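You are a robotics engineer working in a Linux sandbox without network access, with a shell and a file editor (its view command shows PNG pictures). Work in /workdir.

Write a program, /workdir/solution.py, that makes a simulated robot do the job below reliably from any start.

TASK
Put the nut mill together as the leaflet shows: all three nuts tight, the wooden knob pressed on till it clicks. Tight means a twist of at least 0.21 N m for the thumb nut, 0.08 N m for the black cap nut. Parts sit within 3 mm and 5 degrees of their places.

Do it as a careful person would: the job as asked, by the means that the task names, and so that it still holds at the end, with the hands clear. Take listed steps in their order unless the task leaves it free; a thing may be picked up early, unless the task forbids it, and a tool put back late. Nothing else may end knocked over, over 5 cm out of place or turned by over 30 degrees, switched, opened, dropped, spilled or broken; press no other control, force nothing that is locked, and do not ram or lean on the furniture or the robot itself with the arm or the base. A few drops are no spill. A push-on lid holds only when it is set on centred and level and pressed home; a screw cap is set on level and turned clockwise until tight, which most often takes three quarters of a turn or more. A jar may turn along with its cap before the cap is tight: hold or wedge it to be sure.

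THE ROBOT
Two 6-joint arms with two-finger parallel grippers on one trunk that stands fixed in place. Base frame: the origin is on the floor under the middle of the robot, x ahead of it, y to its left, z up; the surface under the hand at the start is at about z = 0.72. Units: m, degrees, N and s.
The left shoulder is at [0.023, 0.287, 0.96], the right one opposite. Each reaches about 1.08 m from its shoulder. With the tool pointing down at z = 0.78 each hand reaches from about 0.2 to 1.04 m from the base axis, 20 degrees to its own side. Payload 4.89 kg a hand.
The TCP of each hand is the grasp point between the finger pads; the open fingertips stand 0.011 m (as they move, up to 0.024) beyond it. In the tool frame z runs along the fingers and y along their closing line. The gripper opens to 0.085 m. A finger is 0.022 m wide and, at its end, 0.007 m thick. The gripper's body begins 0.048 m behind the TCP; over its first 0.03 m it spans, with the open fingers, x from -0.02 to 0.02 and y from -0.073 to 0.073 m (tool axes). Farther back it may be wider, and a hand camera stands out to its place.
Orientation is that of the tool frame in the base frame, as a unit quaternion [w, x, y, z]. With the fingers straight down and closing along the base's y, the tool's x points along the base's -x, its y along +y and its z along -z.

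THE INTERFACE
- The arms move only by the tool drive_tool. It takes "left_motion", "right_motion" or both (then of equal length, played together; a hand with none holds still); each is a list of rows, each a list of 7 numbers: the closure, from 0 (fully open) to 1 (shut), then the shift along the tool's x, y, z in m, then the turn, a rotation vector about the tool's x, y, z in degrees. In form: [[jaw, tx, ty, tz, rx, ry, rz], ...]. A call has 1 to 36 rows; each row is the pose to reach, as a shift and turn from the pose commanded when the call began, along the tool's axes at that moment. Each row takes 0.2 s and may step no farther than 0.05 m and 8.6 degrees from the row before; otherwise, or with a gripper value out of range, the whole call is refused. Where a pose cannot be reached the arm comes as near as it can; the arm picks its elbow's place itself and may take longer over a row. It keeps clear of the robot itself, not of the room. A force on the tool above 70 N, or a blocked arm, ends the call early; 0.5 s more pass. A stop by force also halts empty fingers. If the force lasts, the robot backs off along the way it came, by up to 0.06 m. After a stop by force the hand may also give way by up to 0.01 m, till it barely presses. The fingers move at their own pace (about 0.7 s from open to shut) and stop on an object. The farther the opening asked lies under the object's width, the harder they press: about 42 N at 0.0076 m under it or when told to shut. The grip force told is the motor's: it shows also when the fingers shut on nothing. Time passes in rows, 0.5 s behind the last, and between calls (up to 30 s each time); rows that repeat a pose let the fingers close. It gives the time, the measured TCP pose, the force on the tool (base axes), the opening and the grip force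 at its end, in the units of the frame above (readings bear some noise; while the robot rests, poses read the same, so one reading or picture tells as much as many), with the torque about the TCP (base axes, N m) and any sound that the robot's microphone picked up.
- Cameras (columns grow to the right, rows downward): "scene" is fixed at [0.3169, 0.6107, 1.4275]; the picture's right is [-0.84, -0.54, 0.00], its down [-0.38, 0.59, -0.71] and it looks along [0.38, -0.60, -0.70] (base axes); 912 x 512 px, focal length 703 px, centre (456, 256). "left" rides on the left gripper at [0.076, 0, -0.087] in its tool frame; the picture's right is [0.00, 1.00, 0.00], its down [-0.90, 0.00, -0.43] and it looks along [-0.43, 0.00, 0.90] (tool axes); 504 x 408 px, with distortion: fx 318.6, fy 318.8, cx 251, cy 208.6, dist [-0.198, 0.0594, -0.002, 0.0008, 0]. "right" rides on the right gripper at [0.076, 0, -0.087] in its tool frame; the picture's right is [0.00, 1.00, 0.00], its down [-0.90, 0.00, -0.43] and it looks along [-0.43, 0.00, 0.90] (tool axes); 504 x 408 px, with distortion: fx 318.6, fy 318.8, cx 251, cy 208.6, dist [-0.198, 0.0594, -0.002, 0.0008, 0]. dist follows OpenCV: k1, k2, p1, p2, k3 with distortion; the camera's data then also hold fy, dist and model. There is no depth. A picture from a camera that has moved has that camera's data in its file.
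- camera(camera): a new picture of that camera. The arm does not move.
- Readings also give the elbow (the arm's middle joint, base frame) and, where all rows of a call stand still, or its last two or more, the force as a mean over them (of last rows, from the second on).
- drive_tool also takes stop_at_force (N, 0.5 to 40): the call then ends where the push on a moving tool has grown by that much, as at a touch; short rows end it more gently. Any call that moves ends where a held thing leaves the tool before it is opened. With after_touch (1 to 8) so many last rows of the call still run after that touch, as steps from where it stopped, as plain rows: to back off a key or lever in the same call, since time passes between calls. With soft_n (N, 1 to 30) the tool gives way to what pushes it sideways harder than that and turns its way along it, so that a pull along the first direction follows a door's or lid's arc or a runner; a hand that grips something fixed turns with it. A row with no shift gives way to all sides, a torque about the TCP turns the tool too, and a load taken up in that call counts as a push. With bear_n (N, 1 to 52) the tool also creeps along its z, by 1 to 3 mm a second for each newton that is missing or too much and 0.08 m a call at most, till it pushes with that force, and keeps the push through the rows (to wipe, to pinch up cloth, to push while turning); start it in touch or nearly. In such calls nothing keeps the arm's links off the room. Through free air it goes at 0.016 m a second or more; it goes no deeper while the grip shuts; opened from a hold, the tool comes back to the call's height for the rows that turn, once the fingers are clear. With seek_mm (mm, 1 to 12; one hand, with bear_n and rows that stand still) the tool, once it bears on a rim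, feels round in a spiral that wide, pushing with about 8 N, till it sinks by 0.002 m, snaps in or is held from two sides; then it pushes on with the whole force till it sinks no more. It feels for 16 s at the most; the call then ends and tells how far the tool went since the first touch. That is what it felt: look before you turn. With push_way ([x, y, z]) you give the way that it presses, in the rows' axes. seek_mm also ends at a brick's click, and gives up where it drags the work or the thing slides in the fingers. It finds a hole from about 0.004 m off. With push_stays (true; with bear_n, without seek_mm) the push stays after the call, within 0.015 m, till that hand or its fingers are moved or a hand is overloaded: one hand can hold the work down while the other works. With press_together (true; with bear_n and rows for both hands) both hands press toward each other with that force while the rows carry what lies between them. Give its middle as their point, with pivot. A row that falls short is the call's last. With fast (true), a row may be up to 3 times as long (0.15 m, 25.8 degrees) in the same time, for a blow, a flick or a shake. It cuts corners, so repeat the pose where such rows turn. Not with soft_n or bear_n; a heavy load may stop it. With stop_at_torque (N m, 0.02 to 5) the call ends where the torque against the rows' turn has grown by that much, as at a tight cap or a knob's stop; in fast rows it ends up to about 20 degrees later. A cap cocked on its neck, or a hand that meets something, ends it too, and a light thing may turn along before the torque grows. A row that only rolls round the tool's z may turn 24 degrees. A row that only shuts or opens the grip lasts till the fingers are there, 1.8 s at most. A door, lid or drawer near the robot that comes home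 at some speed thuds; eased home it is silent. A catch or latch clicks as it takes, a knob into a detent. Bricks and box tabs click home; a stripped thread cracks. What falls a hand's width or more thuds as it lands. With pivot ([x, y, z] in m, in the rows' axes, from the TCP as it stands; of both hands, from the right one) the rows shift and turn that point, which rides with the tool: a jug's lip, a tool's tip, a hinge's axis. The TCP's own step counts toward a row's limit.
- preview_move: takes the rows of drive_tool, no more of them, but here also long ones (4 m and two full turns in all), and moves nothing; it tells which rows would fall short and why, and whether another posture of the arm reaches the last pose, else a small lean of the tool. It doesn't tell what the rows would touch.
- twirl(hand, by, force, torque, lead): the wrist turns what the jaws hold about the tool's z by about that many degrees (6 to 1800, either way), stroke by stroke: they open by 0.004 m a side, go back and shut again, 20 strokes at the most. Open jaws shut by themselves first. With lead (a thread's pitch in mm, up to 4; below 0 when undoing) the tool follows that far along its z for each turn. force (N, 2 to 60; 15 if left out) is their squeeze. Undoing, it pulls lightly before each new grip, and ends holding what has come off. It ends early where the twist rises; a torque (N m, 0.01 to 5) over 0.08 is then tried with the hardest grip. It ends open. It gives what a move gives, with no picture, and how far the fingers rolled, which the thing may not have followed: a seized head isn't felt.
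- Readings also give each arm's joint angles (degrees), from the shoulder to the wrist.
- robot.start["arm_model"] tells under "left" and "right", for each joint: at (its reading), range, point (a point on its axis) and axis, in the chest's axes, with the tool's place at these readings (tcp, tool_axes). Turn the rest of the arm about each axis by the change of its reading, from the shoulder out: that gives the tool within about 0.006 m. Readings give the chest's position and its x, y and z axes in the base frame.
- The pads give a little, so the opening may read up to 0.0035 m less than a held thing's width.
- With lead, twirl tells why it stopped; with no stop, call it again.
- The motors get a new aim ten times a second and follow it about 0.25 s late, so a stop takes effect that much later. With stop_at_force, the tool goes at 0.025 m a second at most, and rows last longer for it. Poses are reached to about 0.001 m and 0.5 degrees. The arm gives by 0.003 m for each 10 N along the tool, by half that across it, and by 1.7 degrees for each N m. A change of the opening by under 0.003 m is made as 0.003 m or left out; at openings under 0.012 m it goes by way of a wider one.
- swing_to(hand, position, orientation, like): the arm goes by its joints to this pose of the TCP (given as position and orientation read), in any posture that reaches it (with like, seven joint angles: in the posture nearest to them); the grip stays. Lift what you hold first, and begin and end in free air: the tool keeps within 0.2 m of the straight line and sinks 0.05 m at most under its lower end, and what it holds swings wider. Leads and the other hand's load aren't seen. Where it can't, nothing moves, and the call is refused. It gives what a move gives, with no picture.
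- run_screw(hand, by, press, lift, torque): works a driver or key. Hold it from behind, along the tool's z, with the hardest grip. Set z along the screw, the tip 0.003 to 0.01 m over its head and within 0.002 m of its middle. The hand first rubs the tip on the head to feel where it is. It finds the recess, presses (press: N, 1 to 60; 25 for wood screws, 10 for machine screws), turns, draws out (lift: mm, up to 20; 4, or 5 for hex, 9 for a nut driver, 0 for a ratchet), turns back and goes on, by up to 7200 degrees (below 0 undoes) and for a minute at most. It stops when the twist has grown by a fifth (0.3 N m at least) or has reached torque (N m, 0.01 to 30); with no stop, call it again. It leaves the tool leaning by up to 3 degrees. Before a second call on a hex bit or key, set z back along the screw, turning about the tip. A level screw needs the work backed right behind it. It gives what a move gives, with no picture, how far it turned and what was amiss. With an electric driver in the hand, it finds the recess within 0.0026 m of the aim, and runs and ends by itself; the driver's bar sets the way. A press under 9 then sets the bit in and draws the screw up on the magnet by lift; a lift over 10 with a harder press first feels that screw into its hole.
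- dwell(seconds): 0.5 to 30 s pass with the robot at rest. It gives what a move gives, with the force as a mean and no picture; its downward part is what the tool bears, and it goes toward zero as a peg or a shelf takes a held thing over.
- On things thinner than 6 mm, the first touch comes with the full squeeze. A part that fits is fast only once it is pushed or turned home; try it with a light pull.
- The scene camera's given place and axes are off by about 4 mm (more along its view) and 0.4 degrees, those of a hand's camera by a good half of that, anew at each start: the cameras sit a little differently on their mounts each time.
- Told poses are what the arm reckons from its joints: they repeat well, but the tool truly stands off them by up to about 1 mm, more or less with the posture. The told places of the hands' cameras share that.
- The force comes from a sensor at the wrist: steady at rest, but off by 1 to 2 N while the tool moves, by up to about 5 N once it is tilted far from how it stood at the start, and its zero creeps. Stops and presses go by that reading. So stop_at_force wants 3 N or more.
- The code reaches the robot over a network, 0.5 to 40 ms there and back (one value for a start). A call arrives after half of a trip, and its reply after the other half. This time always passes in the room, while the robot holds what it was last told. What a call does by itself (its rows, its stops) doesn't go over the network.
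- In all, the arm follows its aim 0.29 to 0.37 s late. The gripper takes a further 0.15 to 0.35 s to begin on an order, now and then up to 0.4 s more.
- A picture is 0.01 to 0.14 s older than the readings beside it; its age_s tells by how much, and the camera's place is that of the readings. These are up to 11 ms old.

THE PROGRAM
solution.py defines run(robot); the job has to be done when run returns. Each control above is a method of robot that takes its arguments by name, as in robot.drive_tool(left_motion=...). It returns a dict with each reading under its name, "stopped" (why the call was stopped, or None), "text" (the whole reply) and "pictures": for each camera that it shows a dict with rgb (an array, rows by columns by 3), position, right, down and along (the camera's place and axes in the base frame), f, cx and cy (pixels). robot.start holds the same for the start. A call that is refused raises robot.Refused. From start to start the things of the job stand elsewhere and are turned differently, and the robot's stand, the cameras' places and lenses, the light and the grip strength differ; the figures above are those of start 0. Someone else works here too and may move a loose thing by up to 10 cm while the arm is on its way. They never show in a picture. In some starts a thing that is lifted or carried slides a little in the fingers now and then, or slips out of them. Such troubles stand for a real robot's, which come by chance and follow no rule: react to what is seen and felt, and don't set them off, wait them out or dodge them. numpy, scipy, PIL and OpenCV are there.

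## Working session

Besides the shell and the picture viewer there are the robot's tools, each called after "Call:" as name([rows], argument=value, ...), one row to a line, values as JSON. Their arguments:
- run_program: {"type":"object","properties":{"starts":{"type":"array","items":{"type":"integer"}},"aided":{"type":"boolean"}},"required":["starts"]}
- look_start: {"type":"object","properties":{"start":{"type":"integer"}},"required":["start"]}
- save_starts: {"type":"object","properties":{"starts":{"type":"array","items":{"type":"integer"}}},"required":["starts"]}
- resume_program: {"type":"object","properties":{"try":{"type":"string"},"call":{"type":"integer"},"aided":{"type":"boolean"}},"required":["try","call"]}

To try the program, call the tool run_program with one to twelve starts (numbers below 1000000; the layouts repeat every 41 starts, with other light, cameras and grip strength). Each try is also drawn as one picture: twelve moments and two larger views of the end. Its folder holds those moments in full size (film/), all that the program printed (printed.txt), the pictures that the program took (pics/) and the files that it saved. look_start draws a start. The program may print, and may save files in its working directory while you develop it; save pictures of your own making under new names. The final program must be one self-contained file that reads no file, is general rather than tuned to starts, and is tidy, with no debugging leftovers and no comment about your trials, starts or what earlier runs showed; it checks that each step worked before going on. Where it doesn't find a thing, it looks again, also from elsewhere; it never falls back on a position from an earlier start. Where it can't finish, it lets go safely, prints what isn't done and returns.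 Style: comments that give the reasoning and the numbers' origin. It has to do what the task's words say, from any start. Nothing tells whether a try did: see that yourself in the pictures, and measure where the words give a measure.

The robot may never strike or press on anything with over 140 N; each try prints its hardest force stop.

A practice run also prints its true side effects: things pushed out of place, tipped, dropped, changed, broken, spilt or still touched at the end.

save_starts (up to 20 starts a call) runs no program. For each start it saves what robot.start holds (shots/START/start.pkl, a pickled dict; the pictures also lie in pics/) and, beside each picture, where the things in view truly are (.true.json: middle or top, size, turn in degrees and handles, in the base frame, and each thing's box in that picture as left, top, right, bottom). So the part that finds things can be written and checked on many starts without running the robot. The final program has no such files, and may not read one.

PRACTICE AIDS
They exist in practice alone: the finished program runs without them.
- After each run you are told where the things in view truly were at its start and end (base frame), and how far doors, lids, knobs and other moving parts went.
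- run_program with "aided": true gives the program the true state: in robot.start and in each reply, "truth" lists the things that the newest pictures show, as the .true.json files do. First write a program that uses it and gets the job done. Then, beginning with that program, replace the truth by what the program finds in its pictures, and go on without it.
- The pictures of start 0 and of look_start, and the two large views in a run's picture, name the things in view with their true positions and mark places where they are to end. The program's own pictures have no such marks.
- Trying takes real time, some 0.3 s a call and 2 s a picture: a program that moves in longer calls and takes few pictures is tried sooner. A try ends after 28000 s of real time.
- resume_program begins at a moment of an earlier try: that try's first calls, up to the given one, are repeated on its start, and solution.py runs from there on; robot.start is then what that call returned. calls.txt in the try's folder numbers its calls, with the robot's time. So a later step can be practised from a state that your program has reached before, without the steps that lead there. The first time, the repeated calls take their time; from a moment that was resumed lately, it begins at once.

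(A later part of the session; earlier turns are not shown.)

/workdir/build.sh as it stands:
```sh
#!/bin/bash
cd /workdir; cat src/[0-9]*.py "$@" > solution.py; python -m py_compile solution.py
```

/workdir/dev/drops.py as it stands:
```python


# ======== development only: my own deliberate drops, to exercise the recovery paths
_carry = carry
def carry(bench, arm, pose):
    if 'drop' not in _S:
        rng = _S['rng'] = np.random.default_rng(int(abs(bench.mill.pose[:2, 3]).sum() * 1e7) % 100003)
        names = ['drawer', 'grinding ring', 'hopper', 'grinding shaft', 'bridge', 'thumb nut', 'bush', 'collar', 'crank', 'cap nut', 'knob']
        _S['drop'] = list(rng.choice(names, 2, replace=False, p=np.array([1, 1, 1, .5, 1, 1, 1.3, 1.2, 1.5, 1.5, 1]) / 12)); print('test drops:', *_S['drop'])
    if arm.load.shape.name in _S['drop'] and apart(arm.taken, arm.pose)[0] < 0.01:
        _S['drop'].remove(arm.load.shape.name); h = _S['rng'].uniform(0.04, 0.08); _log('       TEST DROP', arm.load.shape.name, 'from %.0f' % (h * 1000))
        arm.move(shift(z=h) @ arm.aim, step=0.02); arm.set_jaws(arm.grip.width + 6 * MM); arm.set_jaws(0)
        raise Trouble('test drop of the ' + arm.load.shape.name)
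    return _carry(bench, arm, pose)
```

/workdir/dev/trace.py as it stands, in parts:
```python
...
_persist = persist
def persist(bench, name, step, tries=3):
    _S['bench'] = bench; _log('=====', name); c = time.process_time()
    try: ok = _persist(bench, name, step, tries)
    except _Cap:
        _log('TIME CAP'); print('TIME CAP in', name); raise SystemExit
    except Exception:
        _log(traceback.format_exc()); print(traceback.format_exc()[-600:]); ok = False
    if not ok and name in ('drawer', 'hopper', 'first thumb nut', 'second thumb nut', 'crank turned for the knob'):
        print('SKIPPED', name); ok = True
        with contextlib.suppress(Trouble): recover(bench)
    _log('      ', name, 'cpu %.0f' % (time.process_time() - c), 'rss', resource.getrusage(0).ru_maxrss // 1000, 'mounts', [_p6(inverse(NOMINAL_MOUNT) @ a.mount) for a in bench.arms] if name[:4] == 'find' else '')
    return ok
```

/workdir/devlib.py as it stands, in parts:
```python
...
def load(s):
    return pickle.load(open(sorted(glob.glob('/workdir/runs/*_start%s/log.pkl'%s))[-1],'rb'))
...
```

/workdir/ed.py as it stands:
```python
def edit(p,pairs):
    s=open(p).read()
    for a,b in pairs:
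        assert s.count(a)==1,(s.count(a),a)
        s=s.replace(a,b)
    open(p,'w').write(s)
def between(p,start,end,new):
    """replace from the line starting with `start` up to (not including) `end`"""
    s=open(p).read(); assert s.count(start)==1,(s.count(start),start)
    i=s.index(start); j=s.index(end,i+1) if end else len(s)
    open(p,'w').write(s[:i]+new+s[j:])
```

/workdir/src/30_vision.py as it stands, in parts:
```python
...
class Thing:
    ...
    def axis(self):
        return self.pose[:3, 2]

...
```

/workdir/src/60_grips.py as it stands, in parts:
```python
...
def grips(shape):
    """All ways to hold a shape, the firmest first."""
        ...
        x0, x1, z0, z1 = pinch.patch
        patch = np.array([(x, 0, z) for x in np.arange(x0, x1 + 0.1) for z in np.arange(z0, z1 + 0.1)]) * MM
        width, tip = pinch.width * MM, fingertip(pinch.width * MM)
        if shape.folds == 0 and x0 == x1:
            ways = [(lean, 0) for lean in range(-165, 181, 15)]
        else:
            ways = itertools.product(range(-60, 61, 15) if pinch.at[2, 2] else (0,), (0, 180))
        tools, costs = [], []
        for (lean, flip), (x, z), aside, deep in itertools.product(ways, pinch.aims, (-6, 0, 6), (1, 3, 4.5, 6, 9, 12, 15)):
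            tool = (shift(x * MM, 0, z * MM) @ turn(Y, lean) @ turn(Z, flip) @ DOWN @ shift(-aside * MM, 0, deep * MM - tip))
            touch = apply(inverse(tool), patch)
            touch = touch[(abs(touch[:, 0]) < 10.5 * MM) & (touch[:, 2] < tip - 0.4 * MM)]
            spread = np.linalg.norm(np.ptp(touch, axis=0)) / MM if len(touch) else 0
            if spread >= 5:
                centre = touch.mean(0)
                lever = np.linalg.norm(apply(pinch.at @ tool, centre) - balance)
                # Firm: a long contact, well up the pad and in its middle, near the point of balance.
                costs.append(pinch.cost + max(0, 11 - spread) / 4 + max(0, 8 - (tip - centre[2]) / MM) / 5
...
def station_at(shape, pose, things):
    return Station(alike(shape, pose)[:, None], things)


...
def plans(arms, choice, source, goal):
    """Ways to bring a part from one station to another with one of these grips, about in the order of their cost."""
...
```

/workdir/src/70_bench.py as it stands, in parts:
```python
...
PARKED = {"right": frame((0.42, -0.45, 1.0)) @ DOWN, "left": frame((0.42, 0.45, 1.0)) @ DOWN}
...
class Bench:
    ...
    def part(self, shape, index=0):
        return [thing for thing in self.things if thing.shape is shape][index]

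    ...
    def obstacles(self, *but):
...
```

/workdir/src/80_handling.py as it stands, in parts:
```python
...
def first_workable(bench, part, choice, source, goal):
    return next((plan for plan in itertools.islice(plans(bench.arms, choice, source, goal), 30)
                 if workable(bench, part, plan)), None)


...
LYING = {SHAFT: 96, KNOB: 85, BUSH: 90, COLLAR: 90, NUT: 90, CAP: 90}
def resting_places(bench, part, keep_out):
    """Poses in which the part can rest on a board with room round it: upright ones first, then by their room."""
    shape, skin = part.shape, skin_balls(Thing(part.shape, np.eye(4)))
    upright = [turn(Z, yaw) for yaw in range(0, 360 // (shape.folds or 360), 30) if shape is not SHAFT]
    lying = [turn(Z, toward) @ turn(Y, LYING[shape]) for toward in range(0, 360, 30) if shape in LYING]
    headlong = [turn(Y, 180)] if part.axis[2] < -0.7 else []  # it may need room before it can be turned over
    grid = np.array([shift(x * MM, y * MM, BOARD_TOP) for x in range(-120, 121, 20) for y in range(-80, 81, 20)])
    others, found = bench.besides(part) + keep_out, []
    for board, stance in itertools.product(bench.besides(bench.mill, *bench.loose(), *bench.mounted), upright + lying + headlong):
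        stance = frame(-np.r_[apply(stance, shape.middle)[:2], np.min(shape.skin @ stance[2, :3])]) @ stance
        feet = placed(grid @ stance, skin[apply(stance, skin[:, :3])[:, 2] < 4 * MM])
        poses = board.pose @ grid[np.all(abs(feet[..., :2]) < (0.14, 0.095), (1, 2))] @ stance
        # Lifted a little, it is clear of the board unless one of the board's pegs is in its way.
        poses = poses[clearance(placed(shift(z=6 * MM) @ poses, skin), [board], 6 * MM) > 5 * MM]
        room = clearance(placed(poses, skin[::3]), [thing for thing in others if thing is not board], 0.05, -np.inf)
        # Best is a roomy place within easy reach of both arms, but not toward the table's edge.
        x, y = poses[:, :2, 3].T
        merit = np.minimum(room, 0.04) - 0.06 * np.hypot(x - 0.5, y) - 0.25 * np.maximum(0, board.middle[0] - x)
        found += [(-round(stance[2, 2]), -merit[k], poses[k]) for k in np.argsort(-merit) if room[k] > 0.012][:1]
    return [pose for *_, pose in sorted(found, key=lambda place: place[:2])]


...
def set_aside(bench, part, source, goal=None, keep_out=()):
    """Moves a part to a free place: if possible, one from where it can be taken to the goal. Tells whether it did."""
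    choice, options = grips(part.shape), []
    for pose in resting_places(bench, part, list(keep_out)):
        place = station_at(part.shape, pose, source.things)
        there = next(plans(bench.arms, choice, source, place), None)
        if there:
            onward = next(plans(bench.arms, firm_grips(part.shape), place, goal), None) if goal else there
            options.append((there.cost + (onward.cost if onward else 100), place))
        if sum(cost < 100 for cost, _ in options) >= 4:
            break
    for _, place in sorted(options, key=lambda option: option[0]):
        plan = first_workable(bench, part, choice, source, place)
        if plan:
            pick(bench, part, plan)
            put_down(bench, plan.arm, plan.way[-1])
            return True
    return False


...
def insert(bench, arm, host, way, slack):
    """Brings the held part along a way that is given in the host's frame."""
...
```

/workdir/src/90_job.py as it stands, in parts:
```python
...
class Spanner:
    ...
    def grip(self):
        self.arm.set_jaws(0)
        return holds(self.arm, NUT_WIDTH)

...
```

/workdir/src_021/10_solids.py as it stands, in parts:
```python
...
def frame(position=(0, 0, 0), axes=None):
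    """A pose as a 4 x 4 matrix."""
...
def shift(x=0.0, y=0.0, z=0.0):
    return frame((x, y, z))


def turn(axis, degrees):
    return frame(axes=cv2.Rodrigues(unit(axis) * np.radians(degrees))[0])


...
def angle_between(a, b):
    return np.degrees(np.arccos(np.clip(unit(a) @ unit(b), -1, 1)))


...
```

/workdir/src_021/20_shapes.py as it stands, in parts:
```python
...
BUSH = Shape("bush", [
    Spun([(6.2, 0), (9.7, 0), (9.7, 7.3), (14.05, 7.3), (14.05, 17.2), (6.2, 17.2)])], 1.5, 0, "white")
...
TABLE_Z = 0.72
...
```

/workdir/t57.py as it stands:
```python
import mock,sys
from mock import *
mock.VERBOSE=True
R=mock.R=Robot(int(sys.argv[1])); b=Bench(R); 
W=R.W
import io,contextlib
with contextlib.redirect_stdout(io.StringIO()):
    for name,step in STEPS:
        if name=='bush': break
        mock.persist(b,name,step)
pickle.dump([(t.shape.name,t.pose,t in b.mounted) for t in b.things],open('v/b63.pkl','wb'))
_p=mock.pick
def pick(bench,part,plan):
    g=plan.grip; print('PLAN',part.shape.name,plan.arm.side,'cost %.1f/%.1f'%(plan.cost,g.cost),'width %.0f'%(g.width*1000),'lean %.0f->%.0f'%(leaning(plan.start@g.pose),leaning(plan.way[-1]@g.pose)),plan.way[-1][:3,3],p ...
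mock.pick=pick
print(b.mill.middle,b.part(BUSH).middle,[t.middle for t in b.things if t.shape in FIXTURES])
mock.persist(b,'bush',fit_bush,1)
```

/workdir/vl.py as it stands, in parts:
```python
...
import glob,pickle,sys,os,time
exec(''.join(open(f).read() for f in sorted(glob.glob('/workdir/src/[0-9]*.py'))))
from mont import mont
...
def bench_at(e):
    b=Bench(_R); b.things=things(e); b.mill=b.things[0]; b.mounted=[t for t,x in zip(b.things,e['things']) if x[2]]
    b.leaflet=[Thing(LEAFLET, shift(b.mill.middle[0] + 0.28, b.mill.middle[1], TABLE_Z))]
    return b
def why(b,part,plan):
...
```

```bash
cd /workdir && cat > t59.py <<'EOF'
from vl import *
np.set_printoptions(precision=3)
T=pickle.load(open('v/b63.pkl','rb')); b=bench_at(dict(things=T)); part=b.part(BUSH)
for a in b.arms: a.aim=PARKED[a.side]
c=time.process_time(); G=grips(BUSH); print(len(G),'%.1fs'%(time.process_time()-c)); lean=lambda g:round(angle_between(g.pose[:3,2],-Z))
for label,pose in (('start',part.pose.copy()),('start on table',shift(z=TABLE_Z+.0172-part.pose[2,3])@part.pose),('board',frame((.87,-.266,.744))@turn(Y,180))):
    part.pose=pose; things=b.obstacles(part); src=station_at(BUSH,pose,things); print('---',label); c=time.process_time(); n=0
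    for p in resting_places(b,part,[]):
        if abs(p[2,2])<.5:
            st=station_at(BUSH,p,things); pl=next(plans(b.arms,G,src,st),None)
            if pl: 
                w=why(b,part,pl); n+=1
                if n<5: print(p[:3,3],p[:3,2],pl.arm.side,'%.1f/%.1f'%(pl.cost,pl.grip.cost),lean(pl.grip),w,bool(first_workable(b,part,G,src,st)))
    print(n,'%.1fs'%(time.process_time()-c))
EOF
python t59.py; python - <<'EOF'
import sys; sys.path.insert(0,'/workdir')
from ed import *
edit('/workdir/src/60_grips.py',[('''        for (lean, flip), (x, z), aside, deep in itertools.product(ways, pinch.aims, (-6, 0, 6), (1, 3, 4.5, 6, 9, 12, 15)):
''','''        spots = list(itertools.product((-6, 0, 6), (1, 3, 4.5, 6, 9, 12, 15)))
        if x0 == x1 and z1 - z0 < 14:  # leaning fingers reach a low part only with their corners
            spots += itertools.product((-8.5, 8.5), (2, 3))
        for (lean, flip), (x, z), (aside, deep) in itertools.product(ways, pinch.aims, spots):
''')])
edit('/workdir/src/80_handling.py',[('''    lying = [turn(Z, toward) @ turn(Y, LYING[shape]) for toward in range(0, 360, 30) if shape in LYING]
    headlong = [turn(Y, 180)] if part.axis[2] < -0.7 else []  # it may need room before it can be turned over
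''','''    # A part on its head may need room before it can be turned over, and falls the last 15 degrees by itself.
    headlong = [turn(Y, 180)] if part.axis[2] < -0.7 else []
    lying = [turn(Z, toward) @ turn(Y, LYING[shape] + short) for toward in range(0, 360, 30)
             for short in (0, 15)[:1 + len(headlong)] if shape in LYING]
''')])
EOF
echo; echo NEW; python t59.py
```

```text
2420 1.6s
--- start
[0.846 0.066 0.741] [ 0.998 -0.068 -0.003] right 5.7/3.4 120 {'reach': np.True_, 'clear': '7.1', 'carry': True, 'ends': array([ 1.486, 14.099]), 'come': True} True
[0.848 0.07  0.741] [ 0.83  -0.557 -0.003] right 5.7/3.4 120 {'reach': np.True_, 'clear': '7.1', 'carry': True, 'ends': array([ 1.486, 20.   ]), 'come': True} True
[0.851 0.073 0.741] [ 0.44  -0.898 -0.002] left 5.9/3.5 135 {'reach': np.True_, 'clear': '8.9', 'carry': True, 'ends': array([ 1.53, 20.  ]), 'come': True} True
[0.855 0.074 0.741] [-0.068 -0.998 -0.001] left 5.8/3.5 135 {'reach': np.True_, 'clear': '8.1', 'carry': True, 'ends': array([ 1.53, 20.  ]), 'come': True} True
9 17.5s
--- start on table
0 4.8s
--- board
0 4.4s

NEW
2590 1.1s
--- start
[0.842 0.07  0.745] [-0.868 -0.425 -0.257] left 5.3/3.2 120 {'reach': np.True_, 'clear': '7.1', 'carry': True, 'ends': array([ 1.53, 20.  ]), 'come': True} True
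[0.846 0.066 0.741] [ 0.998 -0.068 -0.003] right 5.7/3.4 120 {'reach': np.True_, 'clear': '7.1', 'carry': True, 'ends': array([ 1.486, 14.099]), 'come': True} True
[0.847 0.066 0.745] [ 0.963 -0.065 -0.262] right 4.8/3.3 135 {'reach': np.True_, 'clear': '10.0', 'carry': True, 'ends': array([ 1.53 , 14.175]), 'come': True} True
[0.847 0.062 0.745] [ 0.867  0.425 -0.261] right 5.2/3.2 120 {'reach': np.True_, 'clear': '4.3', 'carry': True, 'ends': array([ 1.53 , 10.035]), 'come': True} True
26 25.2s
--- start on table
[0.846 0.066 0.741] [ 0.998 -0.068 -0.003] right 6.0/3.4 120 {'reach': np.True_, 'clear': '7.2', 'carry': True, 'ends': array([-0.  , 14.12]), 'come': True} True
[0.847 0.066 0.745] [ 0.963 -0.065 -0.262] right 5.0/3.3 135 {'reach': np.True_, 'clear': '8.5', 'carry': True, 'ends': array([-0.   , 14.175]), 'come': True} True
[0.847 0.062 0.745] [ 0.867  0.425 -0.261] right 5.5/3.4 120 {'reach': np.True_, 'clear': '4.2', 'carry': True, 'ends': array([-0.   , 10.497]), 'come': True} True
[0.848 0.07  0.741] [ 0.83  -0.557 -0.003] right 6.0/3.4 120 {'reach': np.True_, 'clear': '7.2', 'carry': True, 'ends': array([-0., 20.]), 'come': True} True
19 13.3s
--- board
[0.846 0.066 0.741] [ 0.998 -0.068 -0.003] right 6.1/3.4 120 {'reach': np.True_, 'clear': '6.9', 'carry': True, 'ends': array([-0.306, 14.12 ]), 'come': True} True
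[0.847 0.066 0.745] [ 0.963 -0.065 -0.262] right 5.2/3.3 135 {'reach': np.True_, 'clear': '5.6', 'carry': True, 'ends': array([-0.305, 14.175]), 'come': True} True
[0.847 0.062 0.745] [ 0.867  0.425 -0.261] right 5.6/3.4 120 {'reach': np.True_, 'clear': '4.2', 'carry': True, 'ends': array([-0.306, 10.497]), 'come': True} True
[0.848 0.07  0.741] [ 0.83  -0.557 -0.003] right 6.1/3.4 120 {'reach': np.True_, 'clear': '6.9', 'carry': True, 'ends': array([-0.306, 20.   ]), 'come': True} True
19 14.6s
```

```bash
cd /workdir && python - <<'EOF'
from ed import *
edit('src/80_handling.py',[('''            options.append((there.cost + (onward.cost if onward else 100), place))
''','''            # Of the places from which it can't go straight on, those that turn it nearer to upright are better.
            options.append((there.cost + (onward.cost if onward else 200 - 10 * pose[2, 2]), place))
''')])
EOF
export OMP_NUM_THREADS=1 OPENBLAS_NUM_THREADS=1; (python t57.py 63 > v/o1.txt 2>&1 & python mock.py 44 55 > v/o2.txt 2>&1; wait); cat v/o1.txt v/o2.txt | cut -c1-150 | uniq -c | head -70
```

```text
      1 [ 0.883 -0.075  0.804] [ 0.726 -0.392  0.73 ] [array([ 0.883, -0.075,  0.804]), array([ 0.868, -0.388,  0.727]), array([0.843, 0.187, 0.731])]
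      1 PLAN bush right cost 4.8/3.2 width 27 lean 60->15 [ 0.876 -0.271  0.745] [-0.737  0.624 -0.258]
      1    holds bush 28.1 right lean 60
      1    let go bush [  -1.217 -196.427   23.049] axis [-0.737  0.624 -0.258]
      1   set aside bush True 32.8s
      1 PLAN bush right cost 2.2/1.5 width 27 lean 15->0 [0.842 0.062 0.741] [-0.83   0.557  0.003]
      1    holds bush 28.1 right lean 15
      1    let go bush [-44.688 135.763  18.861] axis [-0.83   0.557  0.003]
      1   set aside bush True 15.8s
      1 PLAN bush right cost 5.5/3.2 width 27 lean 30->60 [ 0.883 -0.075  0.869] [-0.001 -0.001  1.   ]
      1    holds bush 28.1 right lean 30
      1   few edge points mill body 0 fit_bush/mount/insert/refit_host/refit_mill
      1    touches bridge -1.2 fit_bush/mount/insert/slide
      1    let go bush [ -0.013   0.009 144.5  ] axis [-0.001 -0.001  1.   ]
      1   few edge points bush 22 fit_bush/mount/height_above
      1 == bush sim 111 cpu 87.1
      1 #### start 44
      1   set aside drawer True 11.2s
      1   slow drawer cpu 28
      1   slow grinding ring cpu 16
      1   slow grinding shaft cpu 16
      1   set aside bush True 9.3s
      1   few edge points mill body 7 fit_bush/mount/insert/refit_host/refit_mill
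      1   slow bush cpu 29
      1   slow cap nut cpu 17
      1 The nut mill is put together.
      1 sim 963 cpu 158 calls 380 pics 115 rss 149 ['101900', '48024', '0']
      1 #### start 55
      1   slow cap nut cpu 15
      1 The nut mill is put together.
      1 sim 899 cpu 97 calls 381 pics 109 rss 153 ['105316', '48024', '0']
```

```bash
cd /workdir && grep -h "PLAN" runs/02[01]*/trace.txt | sed -e 's/  */ /g' -e 's/ grip .*//' | awk '{for(i=1;i<=NF;i++) if($i=="cost"){split($(i+1),a,"/"); if(a[1]>2.9) print}}' | sort | uniq -c | cut -c1-100; grep -c PLAN runs/02[01]*/trace.txt | awk -F: '{s+=$2} END{print s}'; grep -h TROUBLE runs/021*/trace.txt | cut -c1-110 | sed -e 's/stopped in row.*hand)://' | sort | uniq -c | sort -rn
```

```text
      1  PLAN bush left cost 3.7/1.8 width 27 lean 29 -> 60
      1  PLAN bush left cost 3.9/1.8 width 27 lean 30 -> 60
      2  PLAN bush left cost 4.0/1.8 width 27 lean 30 -> 60
      1  PLAN bush left cost 4.1/2.2 width 27 lean 31 -> 60
      1  PLAN bush left cost 4.4/2.2 width 27 lean 30 -> 60
      1  PLAN bush right cost 3.0/1.7 width 27 lean 12 -> 45
      1  PLAN bush right cost 4.3/2.2 width 27 lean 30 -> 60
      1  PLAN bush right cost 5.4/3.0 width 27 lean 60 -> 30
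      1  PLAN collar right cost 4.6/2.3 width 24 lean 46 -> 45
      1  PLAN crank right cost 6.6/6.2 width 8 lean 20 -> 15
      1  PLAN grinding shaft left cost 3.1/1.2 width 12 lean 61 -> 30
      1  PLAN grinding shaft left cost 3.1/1.7 width 12 lean 50 -> 45
      1  PLAN grinding shaft left cost 3.2/1.7 width 12 lean 50 -> 45
      1  PLAN grinding shaft left cost 3.3/1.3 width 12 lean 52 -> 45
      1  PLAN grinding shaft left cost 3.3/1.7 width 12 lean 51 -> 45
      1  PLAN grinding shaft left cost 3.8/1.9 width 12 lean 46 -> 45
      1  PLAN grinding shaft left cost 3.8/1.9 width 12 lean 47 -> 45
      1  PLAN grinding shaft left cost 4.2/1.9 width 12 lean 36 -> 60
      1  PLAN grinding shaft left cost 5.8/3.8 width 12 lean 52 -> 45
      1  PLAN grinding shaft left cost 7.0/4.9 width 12 lean 40 -> 60
      1  PLAN grinding shaft right cost 3.2/1.2 width 12 lean 56 -> 45
      1  PLAN grinding shaft right cost 3.4/1.7 width 12 lean 51 -> 45
      1  PLAN grinding shaft right cost 5.4/3.4 width 12 lean 53 -> 45
      1  PLAN knob right cost 6.3/4.4 width 28 lean 35 -> 60
      1  PLAN thumb nut right cost 5.2/2.9 width 30 lean 45 -> 45
228
      3 TROUBLE there is no place to look from fit_bush/mount/locate/look_closely/close_views/look_at
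      3 TROUBLE the right hand didn't get through:  the held thing left the tool; the co
      3 TROUBLE the drawer is not to be seen fit_drawer/insert_drawer/locate
      2 TROUBLE the left hand didn't get through:  the held thing left the tool; the comm
      2 TROUBLE neither hand gets there fit_crank/square_shaft/go_to_easiest
      1 TROUBLE the thumb nut isn't where it was fit_thumb_nut/mount/take/pick/pick
      1 TROUBLE the jaws missed the crank fit_crank/mount/take/pick/pick
      1 TROUBLE the grinding ring doesn't go in mount/insert
      1 TROUBLE the crank isn't where it was fit_crank/mount/take/pick/pick
      1 TROUBLE the crank doesn't sit right fit_crank/mount
```

```bash
cd /workdir && for f in runs/02[01]*/trace.txt; do awk -v f=${f:5:12} '/PLAN/{p=$0; c=0; for(i=1;i<=NF;i++) if($i=="cost"){split($(i+1),a,"/"); c=a[1]}; if(c>3.6){gsub(/ +/," ",p); sub(/ grip .*/,"",p); printf "\n%s%s:", f,p; on=1} else on=0} on&&/TROUBLE/{printf " TROUBLE(%s %s %s %s %s)",$3,$4,$5,$6,$7; on=0} on&&/put_down/&&!d{printf " relay"; d=1} /PLAN/{d=0} on&&/slide\/press/{printf " seek"} on&&/=====/{printf " ok"; on=0}' $f; done; echo; grep -B7 -A3 "thumb nut isn't where" runs/021*/trace.txt | cut -c1-190 | sed -e 's/  */ /g'
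```

```text
020_start56/ PLAN collar right cost 4.6/2.3 width 24 lean 46 -> 45: ok
020_start58/ PLAN thumb nut right cost 5.2/2.9 width 30 lean 45 -> 45: relay
020_start58/ PLAN bush left cost 3.9/1.8 width 27 lean 30 -> 60: TROUBLE(mill body isn't where it)
020_start58/ PLAN bush left cost 4.0/1.8 width 27 lean 30 -> 60: TROUBLE(mill body isn't where it)
020_start58/ PLAN bush left cost 4.0/1.8 width 27 lean 30 -> 60: TROUBLE(mill body isn't where it)
020_start65/ PLAN bush right cost 5.4/3.0 width 27 lean 60 -> 30: relay
020_start65/ PLAN bush left cost 3.7/1.8 width 27 lean 29 -> 60: ok
021_start104 PLAN grinding shaft left cost 7.0/4.9 width 12 lean 40 -> 60: ok
021_start111 PLAN grinding shaft left cost 5.8/3.8 width 12 lean 52 -> 45: ok
021_start120 PLAN grinding shaft right cost 5.4/3.4 width 12 lean 53 -> 45: ok
021_start82/ PLAN crank right cost 6.6/6.2 width 8 lean 20 -> 15: relay
021_start82/ PLAN knob right cost 6.3/4.4 width 28 lean 35 -> 60: ok
021_start85/ PLAN grinding shaft left cost 3.8/1.9 width 12 lean 46 -> 45: ok
021_start85/ PLAN bush left cost 4.1/2.2 width 27 lean 31 -> 60: ok
021_start89/ PLAN grinding shaft left cost 4.2/1.9 width 12 lean 36 -> 60: seek seek seek ok
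021_start89/ PLAN bush right cost 4.3/2.2 width 27 lean 30 -> 60: ok
021_start92/ PLAN bush left cost 4.4/2.2 width 27 lean 30 -> 60: ok
021_start96/ PLAN grinding shaft left cost 3.8/1.9 width 12 lean 47 -> 45: ok
runs/021_start120/trace.txt- view 54 fit_thumb_nut/mount/locate/look_closely/close_views/look_at
runs/021_start120/trace.txt- settle thumb nut [53, 54] score 0.49 [-113.1 -150.1 12.7] ERR [-7.3 4.2 -2.2] tilt 0/0
runs/021_start120/trace.txt- settle thumb nut [53, 54] score 0.49 [-113.1 -150.1 12.7] ERR [-7.3 4.2 -2.2] tilt 0/0
runs/021_start120/trace.txt- PLAN thumb nut right cost 1.2/0.8 width 30 lean 0 -> 0 grip [-0. 0. 27.4]
runs/021_start120/trace.txt- 478.4 r [-113.1 -150.5 92.5] off [-0.2 -0.1 -0.1] 0.3d F [ 0.2 -0.3 0.2] Mz 0.00 gap 41.6 fit_thumb_nut/mount/take/pick/pick/go 
runs/021_start120/trace.txt- view 55 fit_thumb_nut/mount/take/pick/pick
runs/021_start120/trace.txt- fit thumb nut pick [55] score 0.00 moved [-0. -0. -0.] 0.0d ERR [-79.3 39.2 -1.2] tilt 0/0
runs/021_start120/trace.txt:TROUBLE the thumb nut isn't where it was fit_thumb_nut/mount/take/pick/pick
runs/021_start120/trace.txt- 480.3 r [-113. -150.7 152.8] off [-0.1 0.1 0.2] 0.2d F [ 0.1 -0.2 -0.1] Mz 0.00 gap 41.6 recover/back_off 
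runs/021_start120/trace.txt- 482.6 r [-72.4 1.3 292.6] off [ 1.1 0.5 -0.4] 0.3d F [ 0. -0.3 -0.2] Mz -0.01 gap 41.6 check_mill/look_at 
runs/021_start120/trace.txt- 484.1 r [-72.6 1.4 292.6] off [ 0.4 0.3 -0.2] 0.2d F [ 0.1 -0.5 0.1] Mz -0.01 gap 85.1 check_mill/look_at/set_jaws 
```

```bash
cd /workdir && sed -i 's/def persist(bench, name, step, tries=3)/def persist(bench, name, step, tries=4)/; s/_S.get(.cap., 1650)/_S.get("cap", 1800)/' dev/trace.py && ./build.sh dev/trace.py dev/drops.py && free -m | head -2
```

```text
               total        used        free      shared  buff/cache   available
Mem:            3984         337        3571          13         303        3647
```

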